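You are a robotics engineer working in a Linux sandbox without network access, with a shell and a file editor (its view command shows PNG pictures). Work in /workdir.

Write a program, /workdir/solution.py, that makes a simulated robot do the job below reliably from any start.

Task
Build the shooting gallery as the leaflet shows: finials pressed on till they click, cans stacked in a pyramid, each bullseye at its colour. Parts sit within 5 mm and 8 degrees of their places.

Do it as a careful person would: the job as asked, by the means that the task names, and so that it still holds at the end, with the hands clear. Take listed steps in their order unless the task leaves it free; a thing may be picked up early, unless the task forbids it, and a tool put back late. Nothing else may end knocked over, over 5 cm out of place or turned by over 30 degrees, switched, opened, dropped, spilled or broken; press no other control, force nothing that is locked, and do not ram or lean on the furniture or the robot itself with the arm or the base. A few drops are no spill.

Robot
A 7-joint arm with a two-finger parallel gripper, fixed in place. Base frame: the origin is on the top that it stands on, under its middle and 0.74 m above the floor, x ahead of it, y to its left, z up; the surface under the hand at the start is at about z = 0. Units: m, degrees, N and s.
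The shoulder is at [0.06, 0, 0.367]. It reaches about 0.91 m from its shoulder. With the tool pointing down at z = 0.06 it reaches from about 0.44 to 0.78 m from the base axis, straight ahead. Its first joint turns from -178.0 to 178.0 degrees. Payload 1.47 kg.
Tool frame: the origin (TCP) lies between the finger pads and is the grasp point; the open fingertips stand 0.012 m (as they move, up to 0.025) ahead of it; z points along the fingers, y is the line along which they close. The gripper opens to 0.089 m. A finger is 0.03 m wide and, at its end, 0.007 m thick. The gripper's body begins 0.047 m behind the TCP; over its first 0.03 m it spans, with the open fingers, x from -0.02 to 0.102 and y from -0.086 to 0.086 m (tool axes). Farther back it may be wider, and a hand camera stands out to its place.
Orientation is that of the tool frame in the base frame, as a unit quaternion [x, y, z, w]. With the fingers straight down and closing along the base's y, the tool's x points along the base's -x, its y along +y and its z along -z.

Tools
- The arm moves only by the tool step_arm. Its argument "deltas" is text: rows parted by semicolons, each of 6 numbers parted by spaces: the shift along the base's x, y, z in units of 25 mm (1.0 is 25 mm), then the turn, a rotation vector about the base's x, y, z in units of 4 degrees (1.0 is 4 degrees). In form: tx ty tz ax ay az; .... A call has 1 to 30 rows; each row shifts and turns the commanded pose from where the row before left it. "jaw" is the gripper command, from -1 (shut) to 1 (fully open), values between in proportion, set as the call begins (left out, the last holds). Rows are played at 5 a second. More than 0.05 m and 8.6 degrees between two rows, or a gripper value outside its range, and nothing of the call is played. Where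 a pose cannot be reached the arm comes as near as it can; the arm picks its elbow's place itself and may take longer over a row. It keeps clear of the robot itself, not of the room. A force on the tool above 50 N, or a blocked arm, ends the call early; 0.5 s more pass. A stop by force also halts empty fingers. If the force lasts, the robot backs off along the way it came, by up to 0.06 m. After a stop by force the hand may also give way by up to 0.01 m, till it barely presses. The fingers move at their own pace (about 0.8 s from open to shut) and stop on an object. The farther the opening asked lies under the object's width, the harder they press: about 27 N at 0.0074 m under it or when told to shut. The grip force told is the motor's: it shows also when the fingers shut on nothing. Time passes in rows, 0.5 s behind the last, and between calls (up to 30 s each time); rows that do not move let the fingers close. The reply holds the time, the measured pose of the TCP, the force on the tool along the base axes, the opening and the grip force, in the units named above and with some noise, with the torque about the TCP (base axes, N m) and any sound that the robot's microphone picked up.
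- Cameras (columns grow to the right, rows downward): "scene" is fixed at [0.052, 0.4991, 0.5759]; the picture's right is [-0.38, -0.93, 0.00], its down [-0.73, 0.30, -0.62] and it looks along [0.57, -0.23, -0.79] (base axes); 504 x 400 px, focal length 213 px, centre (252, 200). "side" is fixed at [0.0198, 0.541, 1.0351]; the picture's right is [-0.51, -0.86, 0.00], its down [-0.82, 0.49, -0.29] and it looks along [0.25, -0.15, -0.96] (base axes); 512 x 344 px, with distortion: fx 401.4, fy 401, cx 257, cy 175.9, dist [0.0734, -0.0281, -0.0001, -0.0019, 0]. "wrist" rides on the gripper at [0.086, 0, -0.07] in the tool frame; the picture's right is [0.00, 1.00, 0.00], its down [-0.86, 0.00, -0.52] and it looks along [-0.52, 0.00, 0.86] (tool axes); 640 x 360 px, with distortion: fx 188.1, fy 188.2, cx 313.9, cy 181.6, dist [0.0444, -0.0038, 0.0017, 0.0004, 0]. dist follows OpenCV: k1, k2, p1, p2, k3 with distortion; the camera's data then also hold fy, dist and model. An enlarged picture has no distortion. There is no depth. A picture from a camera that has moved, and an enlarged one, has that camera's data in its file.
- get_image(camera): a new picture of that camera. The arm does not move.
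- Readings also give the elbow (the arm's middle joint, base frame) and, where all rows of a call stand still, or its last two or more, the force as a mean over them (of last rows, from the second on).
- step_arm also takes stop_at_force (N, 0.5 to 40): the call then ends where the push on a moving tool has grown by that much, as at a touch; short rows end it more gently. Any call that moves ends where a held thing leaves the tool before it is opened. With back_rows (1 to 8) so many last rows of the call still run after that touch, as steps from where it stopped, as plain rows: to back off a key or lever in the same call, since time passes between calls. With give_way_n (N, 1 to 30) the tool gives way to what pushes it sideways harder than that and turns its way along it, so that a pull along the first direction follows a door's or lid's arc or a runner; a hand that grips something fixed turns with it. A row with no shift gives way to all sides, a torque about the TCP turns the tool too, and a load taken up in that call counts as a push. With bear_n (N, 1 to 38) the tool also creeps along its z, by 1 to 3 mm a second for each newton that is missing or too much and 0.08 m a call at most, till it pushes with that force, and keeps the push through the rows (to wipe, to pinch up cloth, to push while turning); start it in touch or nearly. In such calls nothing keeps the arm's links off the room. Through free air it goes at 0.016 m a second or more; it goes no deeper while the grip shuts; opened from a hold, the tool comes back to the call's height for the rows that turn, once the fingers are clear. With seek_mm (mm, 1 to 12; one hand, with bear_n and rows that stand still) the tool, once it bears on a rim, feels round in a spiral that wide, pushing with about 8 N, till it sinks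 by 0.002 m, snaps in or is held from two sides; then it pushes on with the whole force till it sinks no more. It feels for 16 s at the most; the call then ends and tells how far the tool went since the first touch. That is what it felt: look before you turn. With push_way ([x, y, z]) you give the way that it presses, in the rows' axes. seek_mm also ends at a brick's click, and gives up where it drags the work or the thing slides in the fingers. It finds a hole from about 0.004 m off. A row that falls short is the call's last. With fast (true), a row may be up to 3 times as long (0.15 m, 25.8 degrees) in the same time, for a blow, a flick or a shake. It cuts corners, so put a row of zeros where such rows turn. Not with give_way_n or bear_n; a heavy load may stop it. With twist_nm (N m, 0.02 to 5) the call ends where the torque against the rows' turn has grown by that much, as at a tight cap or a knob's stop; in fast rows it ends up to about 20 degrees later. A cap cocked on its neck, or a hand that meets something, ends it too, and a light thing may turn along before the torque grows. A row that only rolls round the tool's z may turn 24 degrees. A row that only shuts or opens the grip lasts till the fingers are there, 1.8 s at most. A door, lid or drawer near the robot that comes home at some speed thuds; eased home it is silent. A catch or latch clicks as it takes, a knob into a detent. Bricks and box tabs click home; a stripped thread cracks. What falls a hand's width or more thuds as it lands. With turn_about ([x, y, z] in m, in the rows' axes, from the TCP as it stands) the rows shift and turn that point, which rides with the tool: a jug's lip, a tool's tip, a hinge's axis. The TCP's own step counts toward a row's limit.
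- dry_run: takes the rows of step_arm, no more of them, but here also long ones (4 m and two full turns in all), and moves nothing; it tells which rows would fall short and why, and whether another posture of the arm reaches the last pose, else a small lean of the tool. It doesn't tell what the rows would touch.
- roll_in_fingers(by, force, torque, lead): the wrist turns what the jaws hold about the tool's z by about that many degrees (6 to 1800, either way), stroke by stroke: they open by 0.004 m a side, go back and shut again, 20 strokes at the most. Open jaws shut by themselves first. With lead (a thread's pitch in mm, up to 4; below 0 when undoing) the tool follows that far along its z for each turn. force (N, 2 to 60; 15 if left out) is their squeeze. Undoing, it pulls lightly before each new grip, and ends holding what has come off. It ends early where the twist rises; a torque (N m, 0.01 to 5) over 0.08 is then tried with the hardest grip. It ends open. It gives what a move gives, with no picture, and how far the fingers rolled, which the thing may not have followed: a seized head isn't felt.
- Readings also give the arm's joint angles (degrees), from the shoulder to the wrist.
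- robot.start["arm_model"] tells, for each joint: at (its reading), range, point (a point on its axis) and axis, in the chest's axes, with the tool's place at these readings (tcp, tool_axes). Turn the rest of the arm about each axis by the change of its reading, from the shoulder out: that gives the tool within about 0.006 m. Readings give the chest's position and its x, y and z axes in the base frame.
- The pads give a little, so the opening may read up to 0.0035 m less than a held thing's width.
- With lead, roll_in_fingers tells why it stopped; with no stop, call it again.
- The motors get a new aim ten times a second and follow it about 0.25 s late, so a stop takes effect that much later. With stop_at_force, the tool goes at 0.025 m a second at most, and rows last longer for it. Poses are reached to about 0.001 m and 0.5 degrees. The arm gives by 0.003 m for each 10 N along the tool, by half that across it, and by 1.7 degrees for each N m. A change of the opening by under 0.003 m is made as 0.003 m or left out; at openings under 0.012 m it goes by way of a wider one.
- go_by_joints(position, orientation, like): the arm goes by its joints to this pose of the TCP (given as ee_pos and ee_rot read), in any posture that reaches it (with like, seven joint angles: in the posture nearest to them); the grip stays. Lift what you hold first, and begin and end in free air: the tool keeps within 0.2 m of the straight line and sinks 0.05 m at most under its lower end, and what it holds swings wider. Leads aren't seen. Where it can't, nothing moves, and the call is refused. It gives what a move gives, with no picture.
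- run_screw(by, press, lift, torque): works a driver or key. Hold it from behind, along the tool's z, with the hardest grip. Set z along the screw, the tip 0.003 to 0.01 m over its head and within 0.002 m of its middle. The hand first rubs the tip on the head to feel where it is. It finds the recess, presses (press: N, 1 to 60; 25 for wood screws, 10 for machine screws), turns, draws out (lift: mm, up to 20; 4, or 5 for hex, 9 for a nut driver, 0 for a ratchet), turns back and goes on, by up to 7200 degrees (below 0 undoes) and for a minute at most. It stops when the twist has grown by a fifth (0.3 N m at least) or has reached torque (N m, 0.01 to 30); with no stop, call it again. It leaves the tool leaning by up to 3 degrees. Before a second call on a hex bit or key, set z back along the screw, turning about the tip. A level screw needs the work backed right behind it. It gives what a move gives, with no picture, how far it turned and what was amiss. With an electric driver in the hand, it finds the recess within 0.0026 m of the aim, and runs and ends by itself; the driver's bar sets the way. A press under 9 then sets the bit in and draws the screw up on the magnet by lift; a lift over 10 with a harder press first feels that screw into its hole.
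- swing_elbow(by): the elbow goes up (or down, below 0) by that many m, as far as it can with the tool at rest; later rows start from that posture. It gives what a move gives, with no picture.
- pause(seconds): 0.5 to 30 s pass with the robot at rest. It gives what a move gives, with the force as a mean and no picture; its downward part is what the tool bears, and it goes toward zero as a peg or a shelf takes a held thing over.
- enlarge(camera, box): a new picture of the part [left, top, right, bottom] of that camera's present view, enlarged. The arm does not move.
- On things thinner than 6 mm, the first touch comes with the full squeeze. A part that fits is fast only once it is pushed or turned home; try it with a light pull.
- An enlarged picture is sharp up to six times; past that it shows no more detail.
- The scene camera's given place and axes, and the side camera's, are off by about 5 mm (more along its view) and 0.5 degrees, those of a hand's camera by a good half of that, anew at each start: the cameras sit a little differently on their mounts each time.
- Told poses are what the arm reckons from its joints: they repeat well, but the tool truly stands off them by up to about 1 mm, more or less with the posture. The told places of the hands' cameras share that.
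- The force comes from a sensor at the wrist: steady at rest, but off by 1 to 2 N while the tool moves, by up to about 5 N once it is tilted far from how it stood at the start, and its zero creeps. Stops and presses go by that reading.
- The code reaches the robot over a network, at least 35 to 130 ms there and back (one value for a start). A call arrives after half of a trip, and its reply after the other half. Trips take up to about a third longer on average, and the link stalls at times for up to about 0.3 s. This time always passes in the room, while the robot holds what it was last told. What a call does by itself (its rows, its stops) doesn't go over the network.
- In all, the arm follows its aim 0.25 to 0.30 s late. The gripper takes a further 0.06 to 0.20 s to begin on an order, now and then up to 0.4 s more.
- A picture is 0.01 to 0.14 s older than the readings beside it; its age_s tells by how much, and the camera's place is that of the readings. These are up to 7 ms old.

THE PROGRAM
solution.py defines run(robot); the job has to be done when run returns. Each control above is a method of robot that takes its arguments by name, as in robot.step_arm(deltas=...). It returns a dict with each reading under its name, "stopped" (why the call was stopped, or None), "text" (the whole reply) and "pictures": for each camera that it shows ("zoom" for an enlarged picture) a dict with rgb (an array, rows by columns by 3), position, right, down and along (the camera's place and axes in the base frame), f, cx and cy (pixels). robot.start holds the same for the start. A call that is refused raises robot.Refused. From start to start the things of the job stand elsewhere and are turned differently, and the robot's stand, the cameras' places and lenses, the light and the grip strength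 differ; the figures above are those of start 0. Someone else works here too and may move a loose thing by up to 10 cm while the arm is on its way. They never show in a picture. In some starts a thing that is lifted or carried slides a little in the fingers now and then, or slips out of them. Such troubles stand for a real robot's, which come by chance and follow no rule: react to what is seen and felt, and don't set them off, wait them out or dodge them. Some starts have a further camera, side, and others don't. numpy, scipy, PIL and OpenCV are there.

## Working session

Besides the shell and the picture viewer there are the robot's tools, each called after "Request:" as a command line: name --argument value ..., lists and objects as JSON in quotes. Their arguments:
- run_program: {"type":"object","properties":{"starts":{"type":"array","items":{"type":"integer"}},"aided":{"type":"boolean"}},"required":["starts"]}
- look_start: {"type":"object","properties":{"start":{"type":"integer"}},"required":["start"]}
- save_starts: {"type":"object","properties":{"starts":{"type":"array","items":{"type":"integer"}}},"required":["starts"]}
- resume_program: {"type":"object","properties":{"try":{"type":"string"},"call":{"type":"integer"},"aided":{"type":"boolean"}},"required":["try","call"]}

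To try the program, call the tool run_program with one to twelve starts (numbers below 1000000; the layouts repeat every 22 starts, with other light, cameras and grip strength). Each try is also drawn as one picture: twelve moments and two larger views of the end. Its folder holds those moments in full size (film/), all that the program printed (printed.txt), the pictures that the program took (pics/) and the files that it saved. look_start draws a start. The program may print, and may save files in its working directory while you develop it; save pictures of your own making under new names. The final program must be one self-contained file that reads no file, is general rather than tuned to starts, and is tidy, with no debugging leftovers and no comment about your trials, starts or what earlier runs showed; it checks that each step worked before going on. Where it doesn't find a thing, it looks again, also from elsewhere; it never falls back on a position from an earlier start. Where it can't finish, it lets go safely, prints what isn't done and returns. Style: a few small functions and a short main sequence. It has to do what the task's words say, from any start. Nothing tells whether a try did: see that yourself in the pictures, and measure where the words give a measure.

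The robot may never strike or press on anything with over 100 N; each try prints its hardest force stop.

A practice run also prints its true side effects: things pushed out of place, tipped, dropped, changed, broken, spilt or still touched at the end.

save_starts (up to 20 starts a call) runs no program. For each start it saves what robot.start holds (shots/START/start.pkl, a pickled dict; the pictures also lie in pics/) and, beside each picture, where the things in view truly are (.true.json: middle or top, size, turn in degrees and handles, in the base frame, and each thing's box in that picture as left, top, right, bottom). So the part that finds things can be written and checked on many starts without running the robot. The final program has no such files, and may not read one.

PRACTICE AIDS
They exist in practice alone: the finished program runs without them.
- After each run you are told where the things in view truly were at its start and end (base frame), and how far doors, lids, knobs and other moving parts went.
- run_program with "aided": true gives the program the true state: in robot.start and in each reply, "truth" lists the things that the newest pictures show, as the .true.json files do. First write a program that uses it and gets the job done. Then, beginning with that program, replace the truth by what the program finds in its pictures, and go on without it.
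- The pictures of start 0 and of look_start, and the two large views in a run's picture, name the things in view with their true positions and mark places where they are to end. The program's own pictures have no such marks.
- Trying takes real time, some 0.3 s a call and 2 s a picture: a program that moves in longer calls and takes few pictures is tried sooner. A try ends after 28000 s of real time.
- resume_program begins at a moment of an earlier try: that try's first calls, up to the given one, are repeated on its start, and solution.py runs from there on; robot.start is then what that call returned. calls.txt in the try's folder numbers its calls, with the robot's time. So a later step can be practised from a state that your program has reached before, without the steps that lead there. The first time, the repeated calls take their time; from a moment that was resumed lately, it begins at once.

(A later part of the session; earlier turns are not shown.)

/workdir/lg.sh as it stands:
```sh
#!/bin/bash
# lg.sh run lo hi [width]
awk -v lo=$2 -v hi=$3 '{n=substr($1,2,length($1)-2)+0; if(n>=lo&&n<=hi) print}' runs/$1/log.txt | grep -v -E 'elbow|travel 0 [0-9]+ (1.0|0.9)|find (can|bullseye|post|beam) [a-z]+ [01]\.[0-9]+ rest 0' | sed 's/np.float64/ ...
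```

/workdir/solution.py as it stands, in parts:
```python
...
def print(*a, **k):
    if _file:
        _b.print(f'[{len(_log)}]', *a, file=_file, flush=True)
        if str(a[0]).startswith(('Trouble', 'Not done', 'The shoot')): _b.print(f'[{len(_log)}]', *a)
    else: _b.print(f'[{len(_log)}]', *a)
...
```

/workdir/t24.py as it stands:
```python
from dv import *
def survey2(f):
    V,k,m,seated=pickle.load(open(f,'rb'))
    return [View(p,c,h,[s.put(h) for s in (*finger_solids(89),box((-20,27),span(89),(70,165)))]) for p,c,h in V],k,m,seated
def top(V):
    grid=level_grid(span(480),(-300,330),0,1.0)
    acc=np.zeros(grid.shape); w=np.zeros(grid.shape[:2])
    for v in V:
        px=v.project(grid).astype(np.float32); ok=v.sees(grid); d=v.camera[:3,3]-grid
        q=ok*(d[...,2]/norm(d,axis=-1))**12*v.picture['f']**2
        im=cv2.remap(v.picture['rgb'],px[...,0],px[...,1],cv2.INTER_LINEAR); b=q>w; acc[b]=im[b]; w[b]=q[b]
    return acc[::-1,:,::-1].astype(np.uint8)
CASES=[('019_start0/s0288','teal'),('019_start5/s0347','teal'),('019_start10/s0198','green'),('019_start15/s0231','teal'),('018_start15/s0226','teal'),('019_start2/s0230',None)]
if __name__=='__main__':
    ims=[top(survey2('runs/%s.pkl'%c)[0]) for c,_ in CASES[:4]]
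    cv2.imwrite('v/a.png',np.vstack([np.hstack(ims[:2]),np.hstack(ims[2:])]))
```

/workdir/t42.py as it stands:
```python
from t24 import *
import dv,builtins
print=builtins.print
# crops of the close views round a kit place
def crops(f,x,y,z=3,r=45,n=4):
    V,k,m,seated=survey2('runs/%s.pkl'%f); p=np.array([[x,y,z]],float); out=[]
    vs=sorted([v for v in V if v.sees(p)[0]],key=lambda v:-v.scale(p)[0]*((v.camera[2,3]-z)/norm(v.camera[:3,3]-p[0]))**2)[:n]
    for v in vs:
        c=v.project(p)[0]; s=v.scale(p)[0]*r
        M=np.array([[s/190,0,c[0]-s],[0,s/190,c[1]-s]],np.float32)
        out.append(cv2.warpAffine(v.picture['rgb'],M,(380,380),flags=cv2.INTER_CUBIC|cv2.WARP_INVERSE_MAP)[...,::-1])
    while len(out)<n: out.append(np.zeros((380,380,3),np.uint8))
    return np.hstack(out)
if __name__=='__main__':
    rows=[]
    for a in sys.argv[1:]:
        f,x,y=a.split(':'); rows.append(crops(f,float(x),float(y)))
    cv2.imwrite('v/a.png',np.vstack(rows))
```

```bash
cd /workdir; for s in 129 5 9; do echo "== $s"; grep -E "plan bull|Trouble with|lowered|sought|RESULT|in hand|site" runs/034_start$s/log.txt | sed -E 's/grip \[[^]]*\]//; s/(lowered|sought) (\[[^]]*\]).*/\1 \2/' | awk '/plan/{printf "\n%s", $0; next} /lowered|sought|RESULT|Trouble/{printf " | %s", $0}' | tr -s ' ' | cut -c1-330; echo; done
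```

```text
== 129

[58] plan bullseye yellow rest 0 cost 0.1 pick [-275. -65. 42.] yaw 179 tilt 0 roll 0 165 seat | [72] Trouble with the yellow bullseye: test
[164] plan bullseye yellow rest 2 cost 6.2 pick [-242. -64. 41.] yaw 179 tilt 33 roll 2 42 [-274.83 -65.32 0. ]
[169] plan bullseye yellow rest 0 cost 0.9 pick [-232. -64. 50.] yaw 177 tilt 14 roll 2 235 seat
[173] plan bullseye yellow rest 2 cost 6.2 pick [-243. -64. 40.] yaw 179 tilt 33 roll 2 42 [-274.83 -65.32 0. ]
[176] plan bullseye yellow rest 0 cost 0.9 pick [-233. -64. 51.] yaw 177 tilt 14 roll 2 236 seat
[179] plan bullseye yellow rest 2 cost 2.6 pick [-233. -64. 48.] yaw 180 tilt 43 roll 2 7 seat
[182] plan bullseye yellow rest 0 cost 0.9 pick [-234. -64. 51.] yaw 177 tilt 14 roll 2 236 seat
[185] plan bullseye yellow rest 2 cost 6.2 pick [-243. -64. 40.] yaw 179 tilt 33 roll 2 42 [-274.83 -65.32 0. ]
[188] plan bullseye yellow rest 0 cost 0.9 pick [-233. -64. 51.] yaw 177 tilt 15 roll 2 236 seat
[191] plan bullseye yellow rest 2 cost 2.7 pick [-233. -64. 48.] yaw 179 tilt 43 roll 2 7 seat
[194] plan bullseye yellow rest 0 cost 0.9 pick [-234. -64. 51.] yaw 177 tilt 15 roll 2 237 seat
[197] plan bullseye yellow rest 2 cost 12.6 pick [-245. -64. 45.] yaw 178 tilt 44 roll -5 5 [-274.83 -65.32 0. ]
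[200] plan bullseye yellow rest 0 cost 0.8 pick [-234. -64. 51.] yaw 177 tilt 15 roll 2 237 seat | [204] Trouble with the yellow bullseye: the arm cannot reach it
[295] plan bullseye yellow rest 0 cost 0.8 pick [-235. -64. 51.] yaw 177 tilt 10 roll 2 239 seat
[299] plan bullseye yellow rest 0 cost 0.2 pick [-237. -64. 47.] yaw 178 tilt 2 roll 1 190 seat
[302] plan bullseye yellow rest 0 cost 0.8 pick [-235. -64. 52.] yaw 177 tilt 10 roll 2 239 seat
[305] plan bullseye yellow rest 2 cost 6.2 pick [-238. -64. 42.] yaw 179 tilt 37 roll 2 27 [-274.83 -65.32 0. ]
[308] plan bullseye yellow rest 0 cost 0.8 pick [-234. -64. 51.] yaw 177 tilt 10 roll 2 240 seat
[311] plan bullseye yellow rest 2 cost 6.2 pick [-238. -64. 42.] yaw 179 tilt 37 roll 2 27 [-274.83 -65.32 0. ] | [331] lowered [ 0.2 -0.06 -5.76 -0.42 0.02 0.05]
[333] plan bullseye yellow rest 0 cost 0.3 pick [-275. -65. 44.] yaw 180 tilt 10 roll 0 121 seat
[339] plan bullseye yellow rest 0 cost 0.1 pick [-281. -65. 41.] yaw 180 tilt 0 roll 0 160 seat | [358] lowered [-0.77 -0.13 2.84 0.19 0.23 -0.21] | [365] RESULT bullseye yellow [ 0.13 -0.08 -9.7 0.55 0.22 1.87]
[365] plan bullseye yellow rest 0 cost 0.1 pick [-90. -52. 35.] yaw -178 tilt 1 roll -1 171 seat | [380] lowered [ 0.45 -0.27 -5.59 -0.03 -0. -0.22] | [386] RESULT bullseye yellow [ 0.24 -0.05 -10.51 -0.06 0.16 -0.15]
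[386] plan bullseye yellow rest 0 cost 0.1 pick [-90. -52. 34.] yaw 180 tilt 0 roll 0 174 seat
[390] plan bullseye yellow rest 0 cost 0.1 pick [-94. -52. 34.] yaw -180 tilt 0 roll 0 177 seat | [404] lowered [-0.99 -0.08 -6.01 -0.12 -0.11 -0.08] | [410] RESULT bullseye yellow [ 0.1 -0.21 -10.34 -0.11 0.1 -0.16]
[410] plan bullseye yellow rest 0 cost 0.1 pick [-90. -52. 34.] yaw 180 tilt 0 roll 0 174 seat | [430] lowered [ 0.16 -0.4 -5.73 -0.33 -0.34 -0.15] | [437] RESULT bullseye yellow [-0.07 0.06 -9.71 -0.05 0.76 0.29]
[437] plan bullseye yellow rest 0 cost 0.1 pick [-90. -52. 35.] yaw -180 tilt 1 roll 0 171 seat | [455] lowered [-0.65 -0.31 -5.57 -0.2 0.23 -0.12] | [461] RESULT bullseye yellow [-1.1 -0.32 -7.61 0.15 -3.72 0.1 ]
[461] plan bullseye yellow rest 0 cost 0.1 pick [-94. -52. 37.] yaw -180 tilt 4 roll 0 190 seat | [481] lowered [-0.04 0.02 -5.82 0.09 0.23 0.08] | [487] RESULT bullseye yellow [ 0.26 0.15 -9.69 0.12 0.37 0.59] | [487] Trouble with the yellow bullseye: it does not come to sit right
[567] plan bullseye yellow rest 2 cost 5.5 pick [-93. -52. 35.] yaw -180 tilt 48 roll 0 93 [-274.83 -65.32 0. ] | [594] lowered [-0.21 -0.48 0.09 -0.02 -0.38 0.24]
[596] plan bullseye yellow rest 0 cost 0.3 pick [-275. -65. 44.] yaw 180 tilt 10 roll 0 121 seat | [610] lowered [ 0.44 0.29 -0.24 0.4 -0.16 -0.35] | [617] RESULT bullseye yellow [-0.35 0.23 -0.77 -0.13 0.81 -0.26]
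[617] plan bullseye red rest 0 cost 0.1 pick [-203. 35. 42.] yaw -180 tilt 0 roll 0 177 seat | [631] Trouble with the red bullseye: test | [636] RESULT bullseye yellow [-0.73 0.51 -0.85 0.02 0.89 -0.25]
[675] plan bullseye red rest 0 cost 0.3 pick [-203. 35. 44.] yaw -180 tilt 10 roll 0 138 seat | [694] lowered [-0.15 0.62 12.43 -0. 0.2 0.11] | [695] sought [ 0.16 0.09 -1.22 -1.25 1.11 1.27] | [702] RESULT bullseye red [ 0.32 -0.09 -1.41 -0.92 0.77 1.04]
[702] plan bullseye blue rest 0 cost 0.1 pick [-275. 35. 42.] yaw -180 tilt 0 roll 0 118 seat | [713] Trouble with the blue bullseye: test | [719] RESULT bullseye yellow [-0.59 0.45 -2.08 -0.14 1.33 -0.32] | [720] RESULT bullseye red [ 0.41 0.03 -1.93 -1.01 0.64 0.98]
[798] plan bullseye blue rest 0 cost 0.4 pick [-291. 34. 48.] yaw 180 tilt 14 roll 0 47 seat | [818] lowered [ 0.01 0.43 -0.6 0.13 -0.2 -0.13] | [826] RESULT bullseye blue [ 0.66 -0.31 -0.81 -0.63 0.63 -0.17]
[826] plan bullseye green rest 0 cost 0.1 pick [-203. -65. 41.] yaw 179 tilt 0 roll 0 229 seat | [838] Trouble with the green bullseye: test | [844] RESULT bullseye yellow [-0.58 0.55 -1.74 -0.11 1.38 -0.29] | [845] RESULT bullseye red [ 0.49 0.2 -1.89 -1.05 0.6 1.03] | [846] RESULT bullseye blue [ 0.54 -0.11 -1.12 -0.87 0.71 0.
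[935] plan bullseye green rest 2 cost 3.3 pick [ 95. -54. 39.] yaw -2 tilt 53 roll 0 55 [-274.83 -65.32 0. ]
[941] plan bullseye green rest 2 cost 3.1 pick [ 96. -54. 36.] yaw 179 tilt 61 roll 0 79 [-202.8 -65.35 0. ]
[949] plan bullseye green rest 2 cost 3.3 pick [ 96. -54. 38.] yaw -2 tilt 53 roll 0 55 [-274.83 -65.32 0. ] | [975] lowered [-1.39 -0.47 0.07 -0.41 0.33 0.14]
[977] plan bullseye green rest 0 cost 0.3 pick [-275. -65. 44.] yaw 180 tilt 10 roll 0 121 seat | [999] lowered [-0.26 0.68 -0.06 -0.03 0.29 0.29] | [1006] RESULT bullseye green [ 0.4 0.09 -0.02 -0.09 0.12 0.59] | [1009] RESULT bullseye yellow [-0.3 0.58 -1.97 -0.1 1.05 -0.33] | [1010] RESULT bullseye red [ 0.46 0.25 -2.11 -1.08

== 5

[116] plan bullseye yellow rest 0 cost 4.4 pick [-275. -66. 50.] yaw -6 tilt 31 roll -6 14 seat | [132] Trouble with the yellow bullseye: test
[211] plan bullseye yellow rest 2 cost 12.0 pick [-292. -41. 32.] yaw -178 tilt 23 roll 12 65 [-274.6 -65.57 0. ] | [234] lowered [-0.79 0.02 15.65 0.08 -0.09 0.08] | [241] lowered [-0.22 0.19 16.41 0.34 0.2 0.04] | [248] lowered [-0.03 0.33 15.82 -0.11 0.14 0.04] | [255] lowered [ 0.01 -0.8 16.98 -0.41 -0.09 0.07] | [262] lower
[318] plan bullseye yellow rest 1 cost 5.7 pick [-311. -22. 12.] yaw 174 tilt 45 roll 0 59 [ 120. -132. -8.] | [345] lowered [-0.38 0.45 -0.3 -0.22 0.07 -0.09]
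[347] plan bullseye yellow rest 1 cost 2.0 pick [ 120. -164. 1.] yaw 90 tilt 50 roll 0 211 [-274.6 -65.57 0. ] | [378] lowered [-0.2 0.98 -0.16 0.26 0.12 -0.16]
[380] plan bullseye yellow rest 0 cost 5.3 pick [-275. -66. 48.] yaw -3 tilt 22 roll -9 10 seat | [399] lowered [ 0.15 0.35 0.38 -0.07 0.29 0.28] | [405] RESULT bullseye yellow [-0.19 -0.07 -1.01 -0.11 -0.57 0.02]
[405] plan bullseye red rest 0 cost 0.2 pick [-203. 35. 42.] yaw 0 tilt 0 roll 0 60 seat | [420] Trouble with the red bullseye: test | [427] RESULT bullseye yellow [-0.21 0.19 -0.24 -0.05 -0.19 0.25]
[542] plan bullseye red rest 2 cost 3.5 pick [-62. -25. 44.] yaw -2 tilt 28 roll 0 171 [-203.01 35.23 0. ] | [565] lowered [ 0.69 -0.21 -0.63 0.19 -0.26 0.38]
[567] plan bullseye red rest 0 cost 0.4 pick [-203. 35. 41.] yaw 180 tilt 0 roll 0 60 seat | [590] lowered [-0.13 0.54 -0.66 0.21 -0.08 -0. ] | [598] RESULT bullseye red [-0.25 0.27 -1.29 -1.06 0.14 0.29]
[598] plan bullseye blue rest 0 cost 0.2 pick [-275. 36. 43.] yaw 3 tilt 2 roll -1 57 seat
[605] plan bullseye blue rest 2 cost 1.5 pick [-278. 35. 41.] yaw 3 tilt 34 roll -1 104 [-203.01 35.23 0. ] | [625] lowered [-0.76 -0.95 -6.64 0.1 0.35 -0.2 ]
[627] plan bullseye blue rest 0 cost 0.4 pick [-203. 35. 41.] yaw 180 tilt 0 roll 0 60 seat | [642] Trouble with the blue bullseye: test | [649] RESULT bullseye yellow [-0.49 0.09 -0.9 -0.2 0.06 0.08] | [650] RESULT bullseye red [-0.21 0.45 -1.68 -1.36 0.23 0.26]
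[753] plan bullseye blue rest 1 cost 2.6 pick [-232. 20. 17.] yaw 127 tilt 34 roll -23 77 [ 163. -175. -8.] | [779] lowered [ 0.45 -0.16 0.16 0.2 -0.18 -0.05]
[781] plan bullseye blue rest 1 cost 5.5 pick [ 132. -175. 0.] yaw 0 tilt 45 roll 0 103 [-274.6 -65.57 0. ] | [802] lowered [0.29 0.07 0.09 0. 0.05 0.19]
[804] plan bullseye blue rest 0 cost 5.3 pick [-275. -66. 48.] yaw -3 tilt 22 roll -9 10 seat | [830] lowered [-0.2 0.07 -0.26 0.05 -0.16 -0.03] | [840] RESULT bullseye blue [ 0.68 0.03 -1.76 -1.11 -0.12 0.26]
[840] plan bullseye green rest 0 cost 1.0 pick [-203. -65. 49.] yaw 0 tilt 30 roll 0 45 seat | [852] Trouble with the green bullseye: test | [857] RESULT bullseye yellow [-0.76 0.06 -1.21 -0.18 0.13 0.03] | [858] RESULT bullseye red [-0.44 0.45 -2.24 -1.42 0.13 0.22] | [859] RESULT bullseye blue [ 0.74 0.04 -2.18 -1.33 -0.62 0.1
[900] plan bullseye green rest 1 cost 2.5 pick [ 99. -21. 29.] yaw -78 tilt 45 roll 0 178 [-274.6 -65.57 0. ] | [915] Trouble with the green bullseye: the arm was stopped in row 4: the held thing left the tool | [922] RESULT bullseye yellow [-0.85 0.19 -1. -0.2 0.34 0.04] | [923] RESULT bullseye red [-0.44 0.62 -2.02 -1.42 0.23 
[965] plan bullseye green rest 1 cost 2.5 pick [-227. -15. 10.] yaw 43 tilt 35 roll 0 160 [ 163. -175. -8.] | [984] lowered [-0.51 0.28 -0.23 0.15 -0.09 -0.28]
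[986] plan bullseye green rest 1 cost 5.5 pick [ 132. -175. 0.] yaw 0 tilt 45 roll 0 103 [-274.6 -65.57 0. ] | [1007] lowered [ 0.19 0.17 0.05 0.17 0.29 -0.2 ]
[1009] plan bullseye green rest 0 cost 5.3 pick [-275. -66. 48.] yaw -3 tilt 22 roll -9 10 seat | [1037] lowered [-0.66 -0.23 -0.12 0.11 0.34 0.17] | [1044] RESULT bullseye green [ 0.24 0.4 -1.3 -0.14 0.18 0.56] | [1047] RESULT bullseye yellow [-0.86 0.32 -1.27 -0.22 0.36 0.04] | [1048] RESULT bullseye red [-0.43 0.74 -2.25 -1.4

== 9

[63] plan bullseye yellow rest 0 cost 4.2 pick [-274. -66. 50.] yaw -5 tilt 31 roll -6 16 seat | [76] Trouble with the yellow bullseye: test
[120] plan bullseye yellow rest 2 cost 8.2 pick [-302. -9. 26.] yaw 174 tilt 11 roll 4 50 [-274.18 -66.01 0. ]
[127] plan bullseye yellow rest 2 cost 3.5 pick [-294. -11. 17.] yaw 176 tilt 35 roll 0 50 [-274.18 -66.01 0. ]
[132] plan bullseye yellow rest 2 cost 8.2 pick [-302. -11. 26.] yaw 176 tilt 11 roll 4 48 [-274.18 -66.01 0. ] | [150] lowered [-0.56 0.4 0.66 0.06 0.26 0.08]
[152] plan bullseye yellow rest 0 cost 5.3 pick [-274. -66. 48.] yaw -177 tilt 22 roll 9 19 seat | [173] lowered [-0.48 0.15 -0.04 -0.14 0.09 -0.2 ] | [180] RESULT bullseye yellow [-0.27 -0.09 -0.72 -0.23 -0.04 -0.02]
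[180] plan bullseye red rest 0 cost 0.2 pick [-203. 35. 42.] yaw 1 tilt 0 roll 0 59 seat | [195] Trouble with the red bullseye: test | [202] RESULT bullseye yellow [-0.42 -0.04 -0.94 -0.29 0.13 -0.02]
[278] plan bullseye red rest 0 cost 0.4 pick [-203. 35. 42.] yaw 180 tilt 0 roll 0 60 seat | [301] lowered [ 0.13 0.82 0.59 0.21 0.01 -0.07] | [308] RESULT bullseye red [ 0.09 0.31 -0.53 -1.04 0.38 -0.03]
[308] plan bullseye blue rest 0 cost 0.2 pick [-274. 35. 42.] yaw -180 tilt 0 roll 0 54 seat | [324] Trouble with the blue bullseye: test | [332] RESULT bullseye yellow [-0.51 0.02 -0.99 -0.36 0.23 -0.1 ] | [333] RESULT bullseye red [ 0.04 0.49 -1.32 -1.29 0.31 -0.04]
[425] plan bullseye blue rest 2 cost 4.5 pick [-186. -3. 30.] yaw 139 tilt 50 roll -1 62 [-203.01 34.67 0. ]
[431] plan bullseye blue rest 2 cost 4.2 pick [-185. -3. 35.] yaw 138 tilt 53 roll 0 69 [-203.01 34.67 0. ]
[435] plan bullseye blue rest 2 cost 4.5 pick [-185. -3. 31.] yaw 139 tilt 50 roll -1 63 [-203.01 34.67 0. ] | [456] lowered [ 0.67 0.86 0.34 0.36 0.01 -0.09]
[458] plan bullseye blue rest 0 cost 0.4 pick [-203. 35. 41.] yaw 180 tilt 0 roll 0 60 seat | [479] lowered [ 0.55 -0.03 0.3 0.14 -0.14 -0.14] | [486] RESULT bullseye blue [ 0.24 0.12 -1.69 -1.04 0.32 -0. ]
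[486] plan bullseye green rest 0 cost 1.0 pick [-203. -66. 49.] yaw 0 tilt 30 roll 0 45 seat | [499] Trouble with the green bullseye: test | [505] RESULT bullseye yellow [-0.55 -0.03 -0.85 -0.59 0.48 0.03] | [506] RESULT bullseye red [-0.07 0.74 -1.41 -1.2 0.38 -0. ] | [507] RESULT bullseye blue [ 0.33 0.1 -2. -1.35 0.03 -0.02]
[655] plan bullseye green rest 1 cost 2.9 pick [-89. -34. 61.] yaw 101 tilt 46 roll 11 216 [ 280. -218. -8.] | [677] lowered [ 0.56 0.06 -0.46 -0.18 -0.32 -0.26]
[679] plan bullseye green rest 1 cost 2.1 pick [ 280. -187. -1.] yaw -90 tilt 40 roll 0 114 [-274.18 -66.01 0. ] | [710] lowered [-0.45 0.11 -0.01 0.05 -0.14 0.01]
[712] plan bullseye green rest 0 cost 5.3 pick [-274. -66. 48.] yaw -177 tilt 22 roll 9 18 seat | [734] lowered [-0.23 -0.22 0.14 0.24 -0.04 0.04] | [740] RESULT bullseye green [-0.12 0.33 -1.06 -0.12 0.23 0.15] | [743] RESULT bullseye yellow [-0.52 0.15 -0.82 -0.3 0.33 -0.02] | [744] RESULT bullseye red [-0.09 0.92 -1.59 -1.25 
```

```bash
cd /workdir && ./lg.sh 034_start2 266 1643 170 | grep -E "bullseye blue|drag|Trouble|touched" | head -40; ls runs/034_start2/s*.pkl; python3 t42.py 034_start2/$(basename $(ls runs/034_start2/s[0-9]*.pkl | sed -n 3p) .pkl):-50:-40 034_start2/$(basename $(ls runs/034_start2/s[0-9]*.pkl | tail -1) .pkl):-50:-40
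```

```text
[266] Trouble: test drop bullseye [-81. -20. 78. -0. 0. 0.]
[266] Trouble with the blue bullseye: test
[312] find bullseye blue 0.82 rest 2 [-37. -43. 18. -0. -0. -6.] 0:0.62 2:0.55 rivals 2
[312] Trouble with the blue bullseye: there is no way to grip it
[410] inspect bullseye blue -36 -42 2:0.68 2:0.67 2:0.67 2:0.66 2:0.66
[433] inspect bullseye blue -37 -42 2:0.82 2:0.82 2:0.74 2:0.74 2:0.72
[433] find bullseye blue 0.82 rest 2 [-37. -41. 18. -0. -0. -2.] 2:0.82 2:0.74 2:0.74 rivals 2
[433] drag [-42.97 -25.92 60.75] [-118.96 22.3 60.75] 90 15
[437] touched [-0.2 0.43 -0.24 0.11 -0.16 -0.08] [-0.2, -0.1, 0.5]
[439] dragged [ 0.63 -1.71 -39.54 0.11 -0.2 0.24] [-4.2, 2.7, 10.2]
[530] inspect bullseye blue -40 -41 2:0.65 2:0.65 2:0.64 2:0.62 2:0.62
[553] inspect bullseye blue -37 -42 2:0.76 2:0.76 2:0.71 2:0.71 2:0.71
[553] find bullseye blue 0.76 rest 2 [-37. -41. 18. -0. 0. -2.] 2:0.76 2:0.71 2:0.71 rivals 3
[553] Trouble with the blue bullseye: there is no way to grip it
[649] inspect bullseye blue -40 -41 2:0.65 2:0.65 2:0.65 2:0.62 2:0.56
[674] inspect bullseye blue -36 -42 2:0.76 2:0.73 2:0.71 2:0.70 2:0.70
[674] find bullseye blue 0.76 rest 2 [-37. -41. 18. -0. -0. -2.] 2:0.73 2:0.71 2:0.70 rivals 3
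[674] drag [-43.18 -25.49 61.34] [-119.4 22.38 61.34] 90 15
[678] touched [-0.89 0.66 -0.84 0.03 0.08 -0.05] [-0.1, 0.0, -0.2]
[680] dragged [ -1.02 -0.13 -40.07 -0.22 -0.17 -0. ] [-5.2, 2.9, 8.9]
[769] inspect bullseye blue -40 -41 2:0.68 2:0.68 2:0.68 2:0.66 2:0.66
[793] inspect bullseye blue -37 -42 2:0.79 2:0.79 2:0.74 2:0.74 2:0.70
[793] find bullseye blue 0.79 rest 2 [-38. -41. 19. -0. 0. -2.] 2:0.79 2:0.74 2:0.74 rivals 4
[793] Trouble with the blue bullseye: there is no way to grip it
[841] find bullseye blue 0.80 rest 2 [-38. -42. 18. 0. 0. -5.] 0:0.55 2:0.53 rivals 2
[841] drag [-43.71 -26.56 60.76] [-117.75 24.61 60.76] 90 15
[847] touched [ 0.19 0.6 -0.38 -0.05 0.02 -0.22] [-0.5, -0.1, 0.5]
[849] dragged [ 5.82 -5.57 -39.62 -0.46 -1.05 -0.12] [-13.7, 10.0, 9.5]
[938] inspect bullseye blue -40 -41 2:0.61 2:0.52 2:0.50 2:0.48 2:0.47
[962] inspect bullseye blue -37 -42 2:0.77 2:0.77 2:0.73 2:0.73 2:0.70
[962] find bullseye blue 0.77 rest 2 [-37. -40. 18. -0. -0. -2.] 2:0.77 2:0.73 2:0.73 rivals 3
[962] Trouble with the blue bullseye: there is no way to grip it
[1058] inspect bullseye blue -40 -41 2:0.80 2:0.74 2:0.74 2:0.70 2:0.64
[1058] find bullseye blue 0.80 rest 2 [-37. -41. 18. -1. -2. -2.] 2:0.74 2:0.74 2:0.70 rivals 2
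[1058] drag [-44.18 -25.23 60.66] [-120.77 22.05 60.66] 90 15
[1062] touched [ 0.78 1.36 0.02 -0.05 0.06 -0.55] [0.0, -0.7, 0.2]
[1064] dragged [ 2.05 -0.37 -39.39 -0.14 -0.03 -0.48] [-4.5, 2.5, 8.4]
[1155] inspect bullseye blue -38 -42 2:0.62 2:0.61 2:0.60 2:0.53 2:0.52
[1178] inspect bullseye blue -37 -42 2:0.76 2:0.76 2:0.69 2:0.69 2:0.69
[1178] find bullseye blue 0.76 rest 2 [-37. -41. 18. 0. 0. -1.] 2:0.76 2:0.69 2:0.69 rivals 3
runs/034_start2/s0141.pkl
runs/034_start2/s0386.pkl
runs/034_start2/s0506.pkl
runs/034_start2/s0627.pkl
runs/034_start2/s0747.pkl
runs/034_start2/s0916.pkl
runs/034_start2/s1034.pkl
runs/034_start2/s1131.pkl
runs/034_start2/s1250.pkl
runs/034_start2/s1393.pkl
runs/034_start2/s1513.pkl
runs/034_start2/survey.pkl
```

View /workdir/v/a.png

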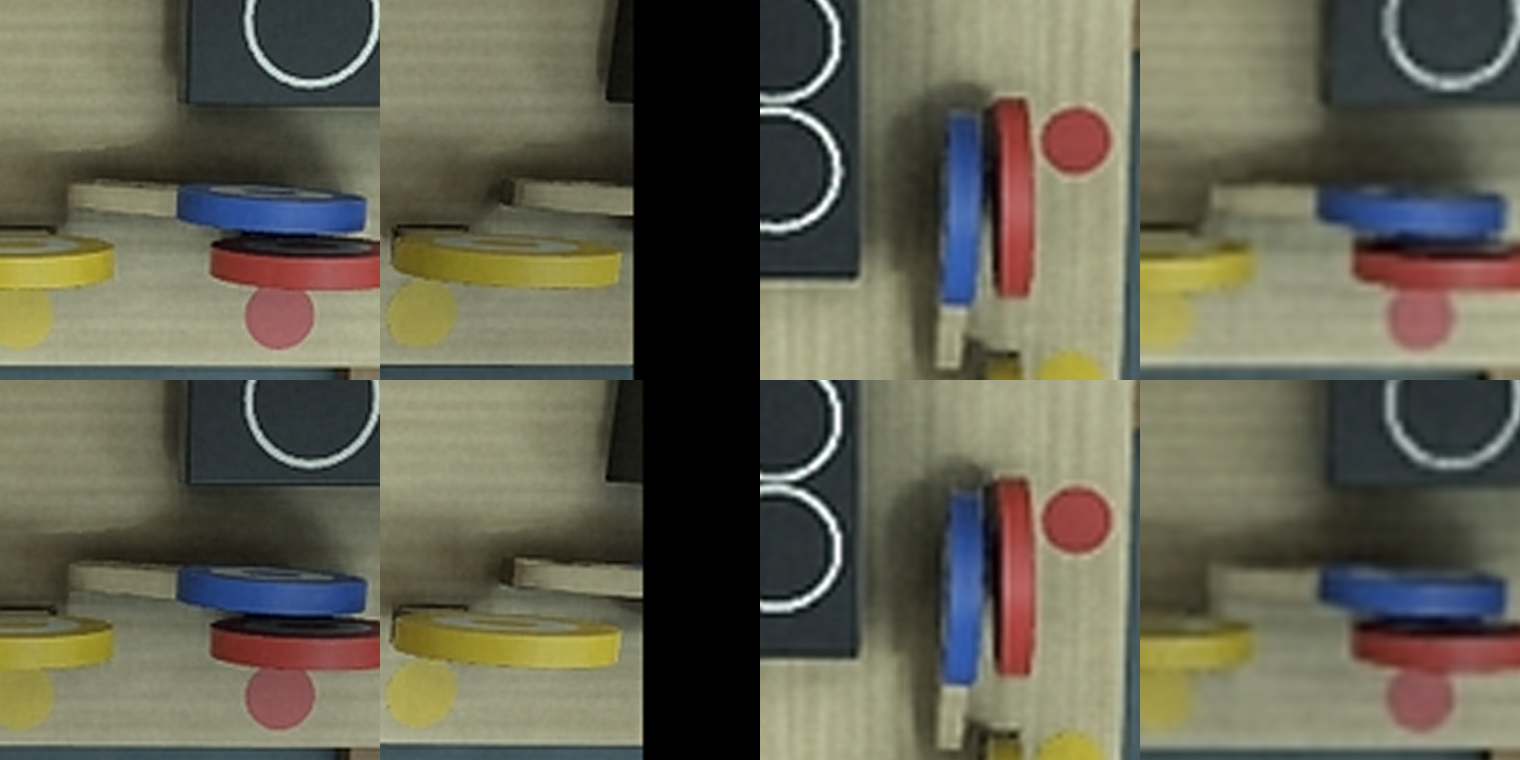

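```bash
cd /workdir && rm -rf src_v7 && cp -r src src_v7 && python3 build.py final && python3 - <<'E'
import ast,re,collections
src=open('solution.py').read(); t=ast.parse(src)
names=collections.Counter(re.findall(r'[A-Za-z_]\w*',src))
defs=[]
for n in ast.walk(t):
    if isinstance(n,(ast.FunctionDef,ast.ClassDef)): defs.append(n.name)
    elif isinstance(n,ast.Name) and isinstance(n.ctx,ast.Store): defs.append(n.id)
    elif isinstance(n,ast.alias): defs.append((n.asname or n.name).split('.')[0])
    elif isinstance(n,ast.Attribute) and isinstance(n.ctx,ast.Store): defs.append(n.attr)
print('used once:',sorted({d for d in defs if names[d]==1}))
for f in ast.walk(t):
    if isinstance(f,ast.FunctionDef):
        st={n.id for n in ast.walk(f) if isinstance(n,ast.Name) and isinstance(n.ctx,ast.Store)}|{a.arg for a in f.args.args}
        ld={n.id for n in ast.walk(f) if isinstance(n,ast.Name) and isinstance(n.ctx,ast.Load)}
        un=st-ld-{'_','self'}
        if un: print(f.name,un)
print('longest',sorted(((f.end_lineno-f.lineno+1,f.name) for f in ast.walk(t) if isinstance(f,ast.FunctionDef)),reverse=True)[:6])
print('long lines',sum(len(l)>120 for l in src.splitlines()),max(map(len,src.splitlines())))
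E
grep -nE "print\(|open\(|dev|VERBOSE|_shot|_pk|truth" solution.py | cut -c1-150; cat src/a_geometry.py
```

```text
1867 lines
used once: ['__post_init__']
sightings {'quality'}
lower {'stop'}
carry {'part'}
longest [(29, 'route'), (26, 'drag_plan'), (25, 'find'), (25, 'calibrate'), (21, 'take_stock'), (21, 'fit')]
long lines 26 134
1848:        print(f"Trouble with the {seat.colour} {seat.kind.name}: {trouble}")
1860:        print(f"Nothing was built: {trouble}")
1867:    print("Not done: " + ", ".join(missing) if missing else "The shooting gallery is built.")
"""Builds the shooting gallery of the leaflet.

Lengths are in mm and angles in degrees; poses are 4x4 matrices.
Kit frame:  origin on the mat under the middle of the base board, x to the right, y to the back.
Part frame: origin in the middle of the part's underside, z up.
Hand frame: origin between the shut fingertips, x toward the camera, y along the jaws, z toward the wrist.
"""
from contextlib import suppress
from dataclasses import dataclass
from functools import cached_property, lru_cache
from itertools import chain, permutations, product, takewhile

import cv2
import numpy as np
from numpy.linalg import inv, norm
from scipy.ndimage import grey_dilation, map_coordinates, maximum_filter
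from scipy.optimize import least_squares
from scipy.spatial.transform import Rotation


class Trouble(Exception):
    """A step did not work."""


class NoRoom(Trouble):
    """The hand cannot get to where it should go."""


def must(stop):
    if stop:
        raise Trouble(f"the arm was {stop.split(';')[0]}")


# ---------------------------------------------------------------- poses and solids

def at(x=0.0, y=0.0, z=0.0):
    pose = np.eye(4)
    pose[:3, 3] = x, y, z
    return pose


def motion(six):
    """The pose for a shift and a rotation vector."""
    pose = at(*six[:3])
    pose[:3, :3] = Rotation.from_rotvec(np.array(six[3:], float), degrees=True).as_matrix()
    return pose


def turn(x=0.0, y=0.0, z=0.0):
    return motion([0, 0, 0, x, y, z])


def difference(start, end):
    """The shift and the rotation vector from one pose to another, along the outer axes."""
    rotation = Rotation.from_matrix(end[:3, :3] @ start[:3, :3].T)
    return np.r_[end[:3, 3] - start[:3, 3], rotation.as_rotvec(degrees=True)]


def moved(pose, six):
    """The pose shifted, and turned about its own origin, along the outer axes."""
    return at(*pose[:3, 3]) @ motion(six) @ at(*-pose[:3, 3]) @ pose


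def apply(pose, points):
    return np.asarray(points, float) @ pose[:3, :3].T + pose[:3, 3]


def coordinates(frame, points):
    """The points' x, y and z in a frame, as three arrays."""
    points = np.asarray(points, float)
    return (frame[:3, :3].T @ (points.reshape(-1, 3).T - frame[:3, 3:])).reshape(3, *points.shape[:-1])


def heading(vector):
    return np.degrees(np.arctan2(vector[1], vector[0]))


def axis_frame(points):
    """A frame in the middle of the points, with x along their longest extent and y level."""
    way = np.linalg.svd(points - points.mean(0), full_matrices=False)[2][0]
    return at(*points.mean(0)) @ turn(z=heading(way)) @ turn(y=-np.degrees(np.arcsin(way[2])))


def tilt(pose):
    return np.degrees(np.arccos(np.clip(pose[2, 2], -1, 1)))


def levelled(pose):
    return at(*pose[:3, 3]) @ turn(z=heading(pose[:, 0]))


def wrap(angle):
    return (angle + 180) % 360 - 180


def corners(xs, ys, zs):
    return np.array(list(product(xs, ys, zs)), float)


def ring(radius, z, x=0.0, y=0.0):
    angles = np.linspace(0, 2 * np.pi, 64, endpoint=False)
    return np.c_[x + radius * np.cos(angles), y + radius * np.sin(angles), np.full(64, float(z))]


@dataclass(eq=False)
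class Solid:
    """A box, or a cylinder along its z."""
    pose: np.ndarray
    half: np.ndarray
    round: bool = False

    def put(self, pose):
        return Solid(pose @ self.pose, self.half, self.round)

    def distance(self, points):
        x, y, z = np.abs(coordinates(self.pose, points))
        sides = [np.hypot(x, y)] if self.round else [x, y]
        out = np.array([length - half for length, half in zip([*sides, z], self.half[self.round:])])
        return np.sqrt((np.maximum(out, 0) ** 2).sum(0)) + np.minimum(out.max(0), 0)

    def hides(self, eye, points):
        enter, leave = 0, 1
        for origin, ends, half in zip(coordinates(self.pose, eye), coordinates(self.pose, points), self.half):
            near, far = (np.array([[-half], [half]]) - origin) / (ends - origin + 1e-9)
            enter, leave = np.maximum(enter, np.minimum(near, far)), np.minimum(leave, np.maximum(near, far))
        return enter < leave

    @cached_property
    def bounds(self):
        extent = np.abs(self.pose[:3, :3]) @ self.half
        return self.pose[:3, 3] - extent, self.pose[:3, 3] + extent

    def skin(self, spacing):
        """Points on the surface."""
        grid = corners(*(np.linspace(-1, 1, int(np.ceil(2 * h / spacing)) + 1) for h in self.half))
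        grid = grid[np.abs(grid).max(1) == 1]
        if self.round:
            grid[:, :2] *= np.abs(grid[:, :2]).max(1)[:, None] / (norm(grid[:, :2], axis=1)[:, None] + 1e-9)
        return apply(self.pose, grid * self.half)


def box(xs, ys, zs):
    limits = np.array([xs, ys, zs], float)
    return Solid(at(*limits.mean(1)), np.abs(limits[:, 1] - limits[:, 0]) / 2)


def cylinder(radius, zs, x=0.0, y=0.0):
    return Solid(at(x, y, np.mean(zs)), np.array([radius, radius, (zs[1] - zs[0]) / 2]), True)


def clearance(points, solids, radii=0.0):
    """The least gap between the points, or balls round them, and the solids; 30 mm counts as plenty."""
    lows, highs = np.array([solid.bounds for solid in solids]).transpose(1, 0, 2)
    apart = np.maximum(lows - (points.T + radii).max(1), (points.T - radii).min(1) - highs).max(1)
    gap = 30
    for number in np.argsort(apart):
        if apart[number] < gap:
            gap = min(gap, (solids[number].distance(points) - radii).min())
    return gap


def span(half, middle=0.0):
    return middle - half, middle + half
```

```bash
cd /workdir && grep -v "# dev$" src/e_setup.py; grep -v "# dev$" src/g_search.py
```

```text
# ---------------------------------------------------------------- finding the board and calibrating the camera

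def correlate(layer, points, weights, step):
    """For each cell of a level grid, the weighted sum of the layer at these offsets."""
    cells = np.rint(points[:, :2] / step).astype(int)
    reach = np.abs(cells).max()
    kernel = np.zeros((2 * reach + 1, 2 * reach + 1), np.float32)
    np.add.at(kernel, (cells[:, 1] + reach, cells[:, 0] + reach), weights)
    return cv2.filter2D(layer.astype(np.float32), -1, kernel, borderType=cv2.BORDER_CONSTANT)


def board_guesses(view, reach, yaws):
    """Poses at which the view shows a wooden board on a blue mat, the likeliest first."""
    step = reach / 150
    grid = level_grid(span(reach), span(reach), 18, step)
    yellowness, seen = hues(view.sample(view.project(grid)))[..., 1], view.sees(grid)
    woodiness = seen * np.tanh(5 * (yellowness - np.percentile(yellowness[seen], [1, 97]).mean()))
    points = level_grid(span(380), (-155, 175), 0, step).reshape(-1, 3)
    mat, board, block = (box(xs, ys, span(1)).distance(points) < 0 for xs, ys in (
        (span(350), (-122, 175)), (span(148), span(83)), (span(54), span(18))))
    areas = [(0.3, ~mat), (0.7, board & ~block), (-0.8, mat & ~board), (-0.2, block)]
    weights = sum(weight * area / area.sum() for weight, area in areas)
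    guesses = []
    for yaw in yaws:
        score = correlate(woodiness, apply(turn(z=yaw), points), weights, step)
        x, y, _ = grid.reshape(-1, 3)[score.argmax()]
        guesses.append((score.max(), at(x, y, 11) @ turn(z=yaw)))
    return [pose for _, pose in sorted(guesses, key=lambda guess: -guess[0])]


def viewpoint(arm, x, y, height, yaws, lean=0):
    """A hand pose from which the camera, at this height, looks down on the place.

    The first of the headings is preferred, unless the arm would then have to keep far off.
    """
    solids, options = ROOM + LEAFLET + [solid.put(inv(arm.kit)) for solid in STAND], []
    for yaw in yaws:
        wanted = at(x, y, height) @ turn(z=yaw) @ at(height * np.tan(np.radians(13 + lean / 2))) @ turn(y=lean)
        hand = arm.within_reach(wanted @ at(*-MOUNT[:3, 3]), 25)
        points, radii = hand_cloud(round(WIDEST))
        awkward = abs(arm.swing(hand)) > 150 or clearance(apply(hand, points), solids, radii) < 20
        options.append((1000 * awkward + 80 * (yaw != yaws[0]) + norm(apply(hand, MOUNT[:3, 3]) - wanted[:3, 3]), hand))
    return min(options, key=lambda option: option[0])[1]


def find_board(arm):
    """Sets the arm's kit frame from a fixed camera's picture, and checks it from above."""
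    arm.move(at(z=max(340 - arm.hand[2, 3], 0)) @ arm.hand, jaw=1)
    arm.untwist()
    for name in ("scene", "side", "wrist"):
        if name not in arm.robot.start["pictures"]:
            continue
        picture = arm.robot.get_image(camera=name)["pictures"][name]
        arm.kit = board_guesses(View(picture, told_camera(picture)), 900, range(-180, 180, 3))[0]
        arm.move(viewpoint(arm, 0, 0, 365, [arm.outward(np.eye(4))]), 40)
        arm.raise_elbow()
        view = arm.look()
        guess = board_guesses(view, 450, np.r_[-6:7:2, 174:187:2])[0] @ at(z=-11)
        pose, quality = fit([view], BOARD_SHAPES, guess, [5, 5, 8, 0, 0, 2])
        if quality > 0.6:
            arm.kit = arm.kit @ pose
            return View(view.picture, inv(pose) @ view.camera)
    raise Trouble("the base board was not found")


def sightings(view, shapes, pose):
    """Points of the shapes, the pixels at which their edges are seen, and the edges' normals."""
    pose, quality = fit([view], shapes, pose, [4, 4, 4, 0.4, 0.4, 0.6])
    found = []
    for mark in gather([view], shapes, pose, 0.8):
        shift, distinct = nearest_edges(mark)
        found.append([a[distinct] for a in (mark.points, mark.pixels + shift[:, None] * mark.normals, mark.normals)])
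    return [view, *map(np.concatenate, zip(*found))]


def pad_shapes(opening):
    """The tip edges and the far edges of the pads' inner faces, for wide open jaws."""
    def straight(points, _):
        return (np.abs(points[:, 0]) < 10) & (points[:, 2] < 14) | (points[:, 0] < -15) & (points[:, 2] > 17)
    return [Shape(corners(span(15.7), [side * (opening / 2 + 0.7)], [13.2, 36]), "dark", straight) for side in (-1, 1)]


def calibrate(arm):
    """Works out where the camera sits on the hand, and where the board lies, from three sides."""
    board, pads, shapes = [], [], pad_shapes(arm.opening)
    for swing in (-100, 0, 100):
        arm.move(viewpoint(arm, 0, -25, 245, [arm.outward(np.eye(4)) - swing]), 40)
        arm.raise_elbow()
        arm.open_to(WIDEST)
        board.append(sightings(arm.look(corners(span(100), (-78, 20), [18])), BOARD_SHAPES, np.eye(4)))
        picture = arm.look(apply(arm.hand, np.concatenate([shape.points for shape in shapes]))).picture
        pads.append(sightings(View(picture, arm.mount), shapes, np.eye(4)))

    def corrections(values):
        return arm.mount @ motion(values[:6]), motion([*values[6:9], 0, 0, values[9]])

    def misses(values):
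        mount, kit = corrections(values)
        cameras = [inv(kit) @ view.hand @ mount for view, *_ in board] + [mount] * len(pads)
        gaps = [((view.project(points, camera) - pixels) * normals).sum(1) / view.scale(points) / 0.2
                for (view, points, pixels, normals), camera in zip(board + pads, cameras)]
        return np.concatenate([*gaps, values[:3] / 3, values[3:6] / 0.3])

    start = least_squares(misses, np.zeros(10), loss="soft_l1").x
    result = least_squares(misses, start, loss="cauchy")
    arm.mount, kit = corrections(result.x)
    arm.kit = arm.kit @ kit


# ---------------------------------------------------------------- searching for parts

PALETTE = {"wood": (160, 0.07, 0.33), "brown": (80, 0.22, 0.48), "mat": (95, -0.17, -0.05), "black": (35, -0.05, 0),
           "white": (170, -0.05, 0.06), "orange": (80, 0.6, 0.9), "red": (85, 0.8, 0.5), "yellow": (110, 0.14, 0.8),
           "green": (65, -0.65, 0.22), "teal": (95, -0.5, -0.16), "blue": (80, -0.28, -0.6)}
CELL, STOREY = 3, 6


def white_balance(view):
    """Gains that give the board its own colour."""
    points = level_grid(span(100), (25, 70), BOARD_TOP, 5).reshape(-1, 3)
    columns, rows = np.rint(view.project(points[view.sees(points)])).astype(int).T
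    return np.array([180, 170, 125]) / np.median(view.picture["rgb"][rows, columns], axis=0)


def colour_shares(view, gains):
    """For each colour of the palette, how much each pixel is like it.

    Wood and white count for less where the background has that colour anyway, but a post's coarse grain tells it apart.
    """
    values = tones(cv2.GaussianBlur(view.picture["rgb"], (0, 0), 0.8) * gains)
    pixels = np.concatenate([0.2 * np.log(values[..., :1] + 10), hues(values)], -1)
    palette = np.array([(0.2 * np.log(light + 10), *hue) for light, *hue in PALETTE.values()], np.float32)
    gaps = (palette ** 2).sum(1)[:, None, None] - 2 * np.tensordot(palette, pixels, (1, 2))
    shares = np.exp((gaps.min(0) - gaps) / 0.012)
    shares = dict(zip(PALETTE, shares / shares.sum(0)))
    light = cv2.GaussianBlur(values[..., 0], (0, 0), 2)
    grain = np.clip(cv2.GaussianBlur(np.abs(values[..., 0] - light), (0, 0), 3) / (light + 10) / 0.035, 0.3, 1)
    shares["wood"] = (shares["wood"] + shares["brown"]) * np.where(view.mask(MAT) & ~view.mask(SURROUND), 1, grain)
    shares["white"] = shares["white"] * np.where(view.mask(LABEL), 0.35, 1)
    shares["orange"] = shares["orange"] + shares["white"]
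    return shares


def dot_colours(view, gains):
    """The colours of the dots on the board, from left to right."""
    columns, rows = np.rint(view.project(corners(DOTS, [-68], [BOARD_TOP]))).astype(int).T
    shares = colour_shares(view, gains)
    return max(permutations(("yellow", "red", "blue", "green")),
               key=lambda order: sum(shares[colour][row, column] ** 0.2 for colour, row, column in zip(order, rows, columns)))


class Survey:
    """Several views of the table, and the colours on which they agree at each place and height."""

    def __init__(self, views, gains):
        self.views = [View(view.picture, view.camera, view.hand, view.blockers) for view in views]
        self.grid = level_grid(span(570), (-370, 390), 0, CELL)
        self.grid[..., 2] = ground(self.grid)
        self.doubts = [np.dstack([(-100 * np.log(0.1 + 0.9 * share)).round().astype(np.uint8)
                                  for share in colour_shares(view, gains).values()]) for view in views]
        self.own, self.blocked, self.layers = [view.blockers for view in views], -1, {}

    def block(self, solids):
        """Takes into account that these solids hide what is behind them."""
        if len(solids) != self.blocked:
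            for view, own in zip(self.views, self.own):
                view.blockers = [*own, *solids]
            self.blocked, self.layers = len(solids), {}

    def discount(self, parts):
        """Lets a colour count for less where one of these parts shows it anyway."""
        for part, (view, doubt) in product(parts, zip(self.views, self.doubts)):
            plane, mask = doubt[..., list(PALETTE).index(part.colour)], view.mask(part.solids[0])
            plane[mask], self.layers = np.maximum(plane[mask], 100), {}

    def likeness(self, points):
        """For each colour: near 1 where all views show it, and about 0.1 where none does."""
        logs, weights = np.full((len(points), len(PALETTE)), 5, np.float32), np.full(len(points), 0.02, np.float32)
        for view, doubt in zip(self.views, self.doubts):
            seen = np.flatnonzero(view.sees(points))
            x, y, z = (view.camera[:3, 3] - points[seen]).T
            weight = ((z / np.sqrt(x * x + y * y + z * z)) ** 3 * min(1, view.picture["f"] / 400)).astype(np.float32)
            columns, rows = np.rint(view.project(points[seen])).astype(int).T
            logs[seen] += weight[:, None] * doubt[rows, columns]
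            weights[seen] += weight
        return dict(zip(PALETTE, np.exp(-logs.T / weights / 100).astype(np.float16)))

    def layer(self, colour, z):
        if z not in self.layers:
            self.layers[z] = self.likeness(self.grid.reshape(-1, 3) + [0, 0, z])
        return self.layers[z][colour].reshape(self.grid.shape[:2]).astype(np.float32)

    def filling(self, solid, colour):
        """For each cell, how well a colour fills the solid and ends round it, if it is put there."""
        skin = solid.skin(20)
        xs, ys = (np.arange(-reach, reach + 1) * CELL for reach in np.abs(skin[:, :2]).max(0) // CELL + 4)
        zs = range(int(skin[:, 2].min() + 1 + STOREY) // STOREY * STOREY - 1, int(skin[:, 2].max()) + 1, STOREY)
        gap = solid.distance(corners(xs, ys, zs)).reshape(len(xs), len(ys), -1).T
        inside, around = gap < -0.5, (gap > 3) & (gap < 10)
        kernels = inside / inside.sum() - around / around.sum()
        return sum(cv2.filter2D(self.layer(colour, z), -1, kernel) for z, kernel in zip(zs, kernels))

    def guesses(self, kind, colour, allowed, count):
        """For the likeliest places, yields a score and the poses that such a part could have there."""
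        scores = {rest: np.array([self.filling(kind.solids[0].put(turn(z=yaw) @ rest.pose), colour) for yaw in rest.yaws])
                  for rest in kind.rests}
        best = np.max([score.max(0) for score in scores.values()], axis=0)
        peaks = np.argwhere((best == maximum_filter(best, 7)) & (best > 0.12))
        for peak in sorted(map(tuple, peaks), key=lambda peak: -best[peak])[:80]:
            near, poses = tuple(slice(max(index - 3, 0), index + 4) for index in peak), []
            for rest, score in scores.items():
                cells = score[(slice(None), *near)].reshape(len(score), -1)
                top = cells.max(1)
                distinct = top == maximum_filter(top, 1 + 2 * (25 // rest.yaws.step), mode="wrap")
                poses += [at(*self.grid[near].reshape(-1, 3)[cells[i].argmax()]) @ turn(z=rest.yaws[i]) @ rest.pose
                          for i in np.flatnonzero(distinct & (top > 0.7 * best[peak]))]
            poses = list(filter(allowed, poses))
            if poses and count:
                count -= 1
                yield best[peak], poses

    def slanting(self, kind, colour, known):
        """Poses for a part that may lie anyhow, at the place or along the line where most of its colour is."""
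        body, level, random = kind.solids[0], kind.rests[-1].pose, np.random.default_rng(0)
        heights, share, least = (range(5, 150, 2 * STOREY), 0.6, 300) if kind in LONG else (range(5, 72, STOREY), 0.4, 20)
        points = np.concatenate([(self.grid + [0, 0, z])[self.layer(colour, z) > share] for z in heights])
        points = points[np.min([solid.distance(points) for solid in known], axis=0) > 4]
        if len(points) < least:
            return []
        if kind not in LONG:
            heap = max((points[norm(points - a, axis=1) < norm(body.half)] for a in random.choice(points, 1000)), key=len)
            return kind.tumbled(heap.mean(0))
        line = max((points[(norm(np.cross(points - a, b - a), axis=1) < 22 * norm(b - a))
                           & (norm(points - (a + b) / 2, axis=1) < body.half.max() + 25)]
                    for a, b in random.choice(points, (1000, 2))), key=len)
        return [kind.righted(axis_frame(line) @ turn(z=yaw) @ turn(x=roll) @ at(*-(level @ body.pose)[:3, 3]) @ level)
                for yaw in ANY_WAY for roll in range(0, 360, 30)]

    def refine(self, kind, colour, pose, views, propped):
        """How well the edges and the colour bear a pose out, and the pose fitted to the views."""
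        rest, cloud = kind.rest(pose), kind.cloud(pose)[::7]
        views = [view for view in views if view.picture["f"] > 220 and view.sees(cloud).mean() > 0.15]
        twist = rest.yaws.step / 2 if len(rest.yaws) > 1 else 0
        spread = [7, 7, 8, 14, 8, twist + 2] if propped else [7, 7, 0.7, 0, 0, twist]
        for share in (1, 0.5):
            pose, quality = fit(views, rest.shapes, pose, share * np.array(spread), pose @ inv(rest.pose))
            if quality < 0.25:
                break
        if sunk(kind.cloud(pose)) > 4:
            quality /= 2
        core = Solid(pose @ kind.solids[0].pose, kind.solids[0].half - 1.5, kind.solids[0].round)
        agreement = float(self.likeness(core.skin(4))[colour].mean()) / (0.7 if kind is BULLSEYE else 1)
        return quality * min(1.0, 1.6 * agreement) - 0.08 * propped, kind.righted(pose) if propped else pose

    def rank(self, kind, colour, poses, views, propped=False, earlier=()):
        """The merits and the fitted poses, together with any earlier ones, best first."""
        fits = [self.refine(kind, colour, pose, views, propped) for pose in poses]
        return sorted([*earlier, *fits], key=lambda result: -result[0])
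```

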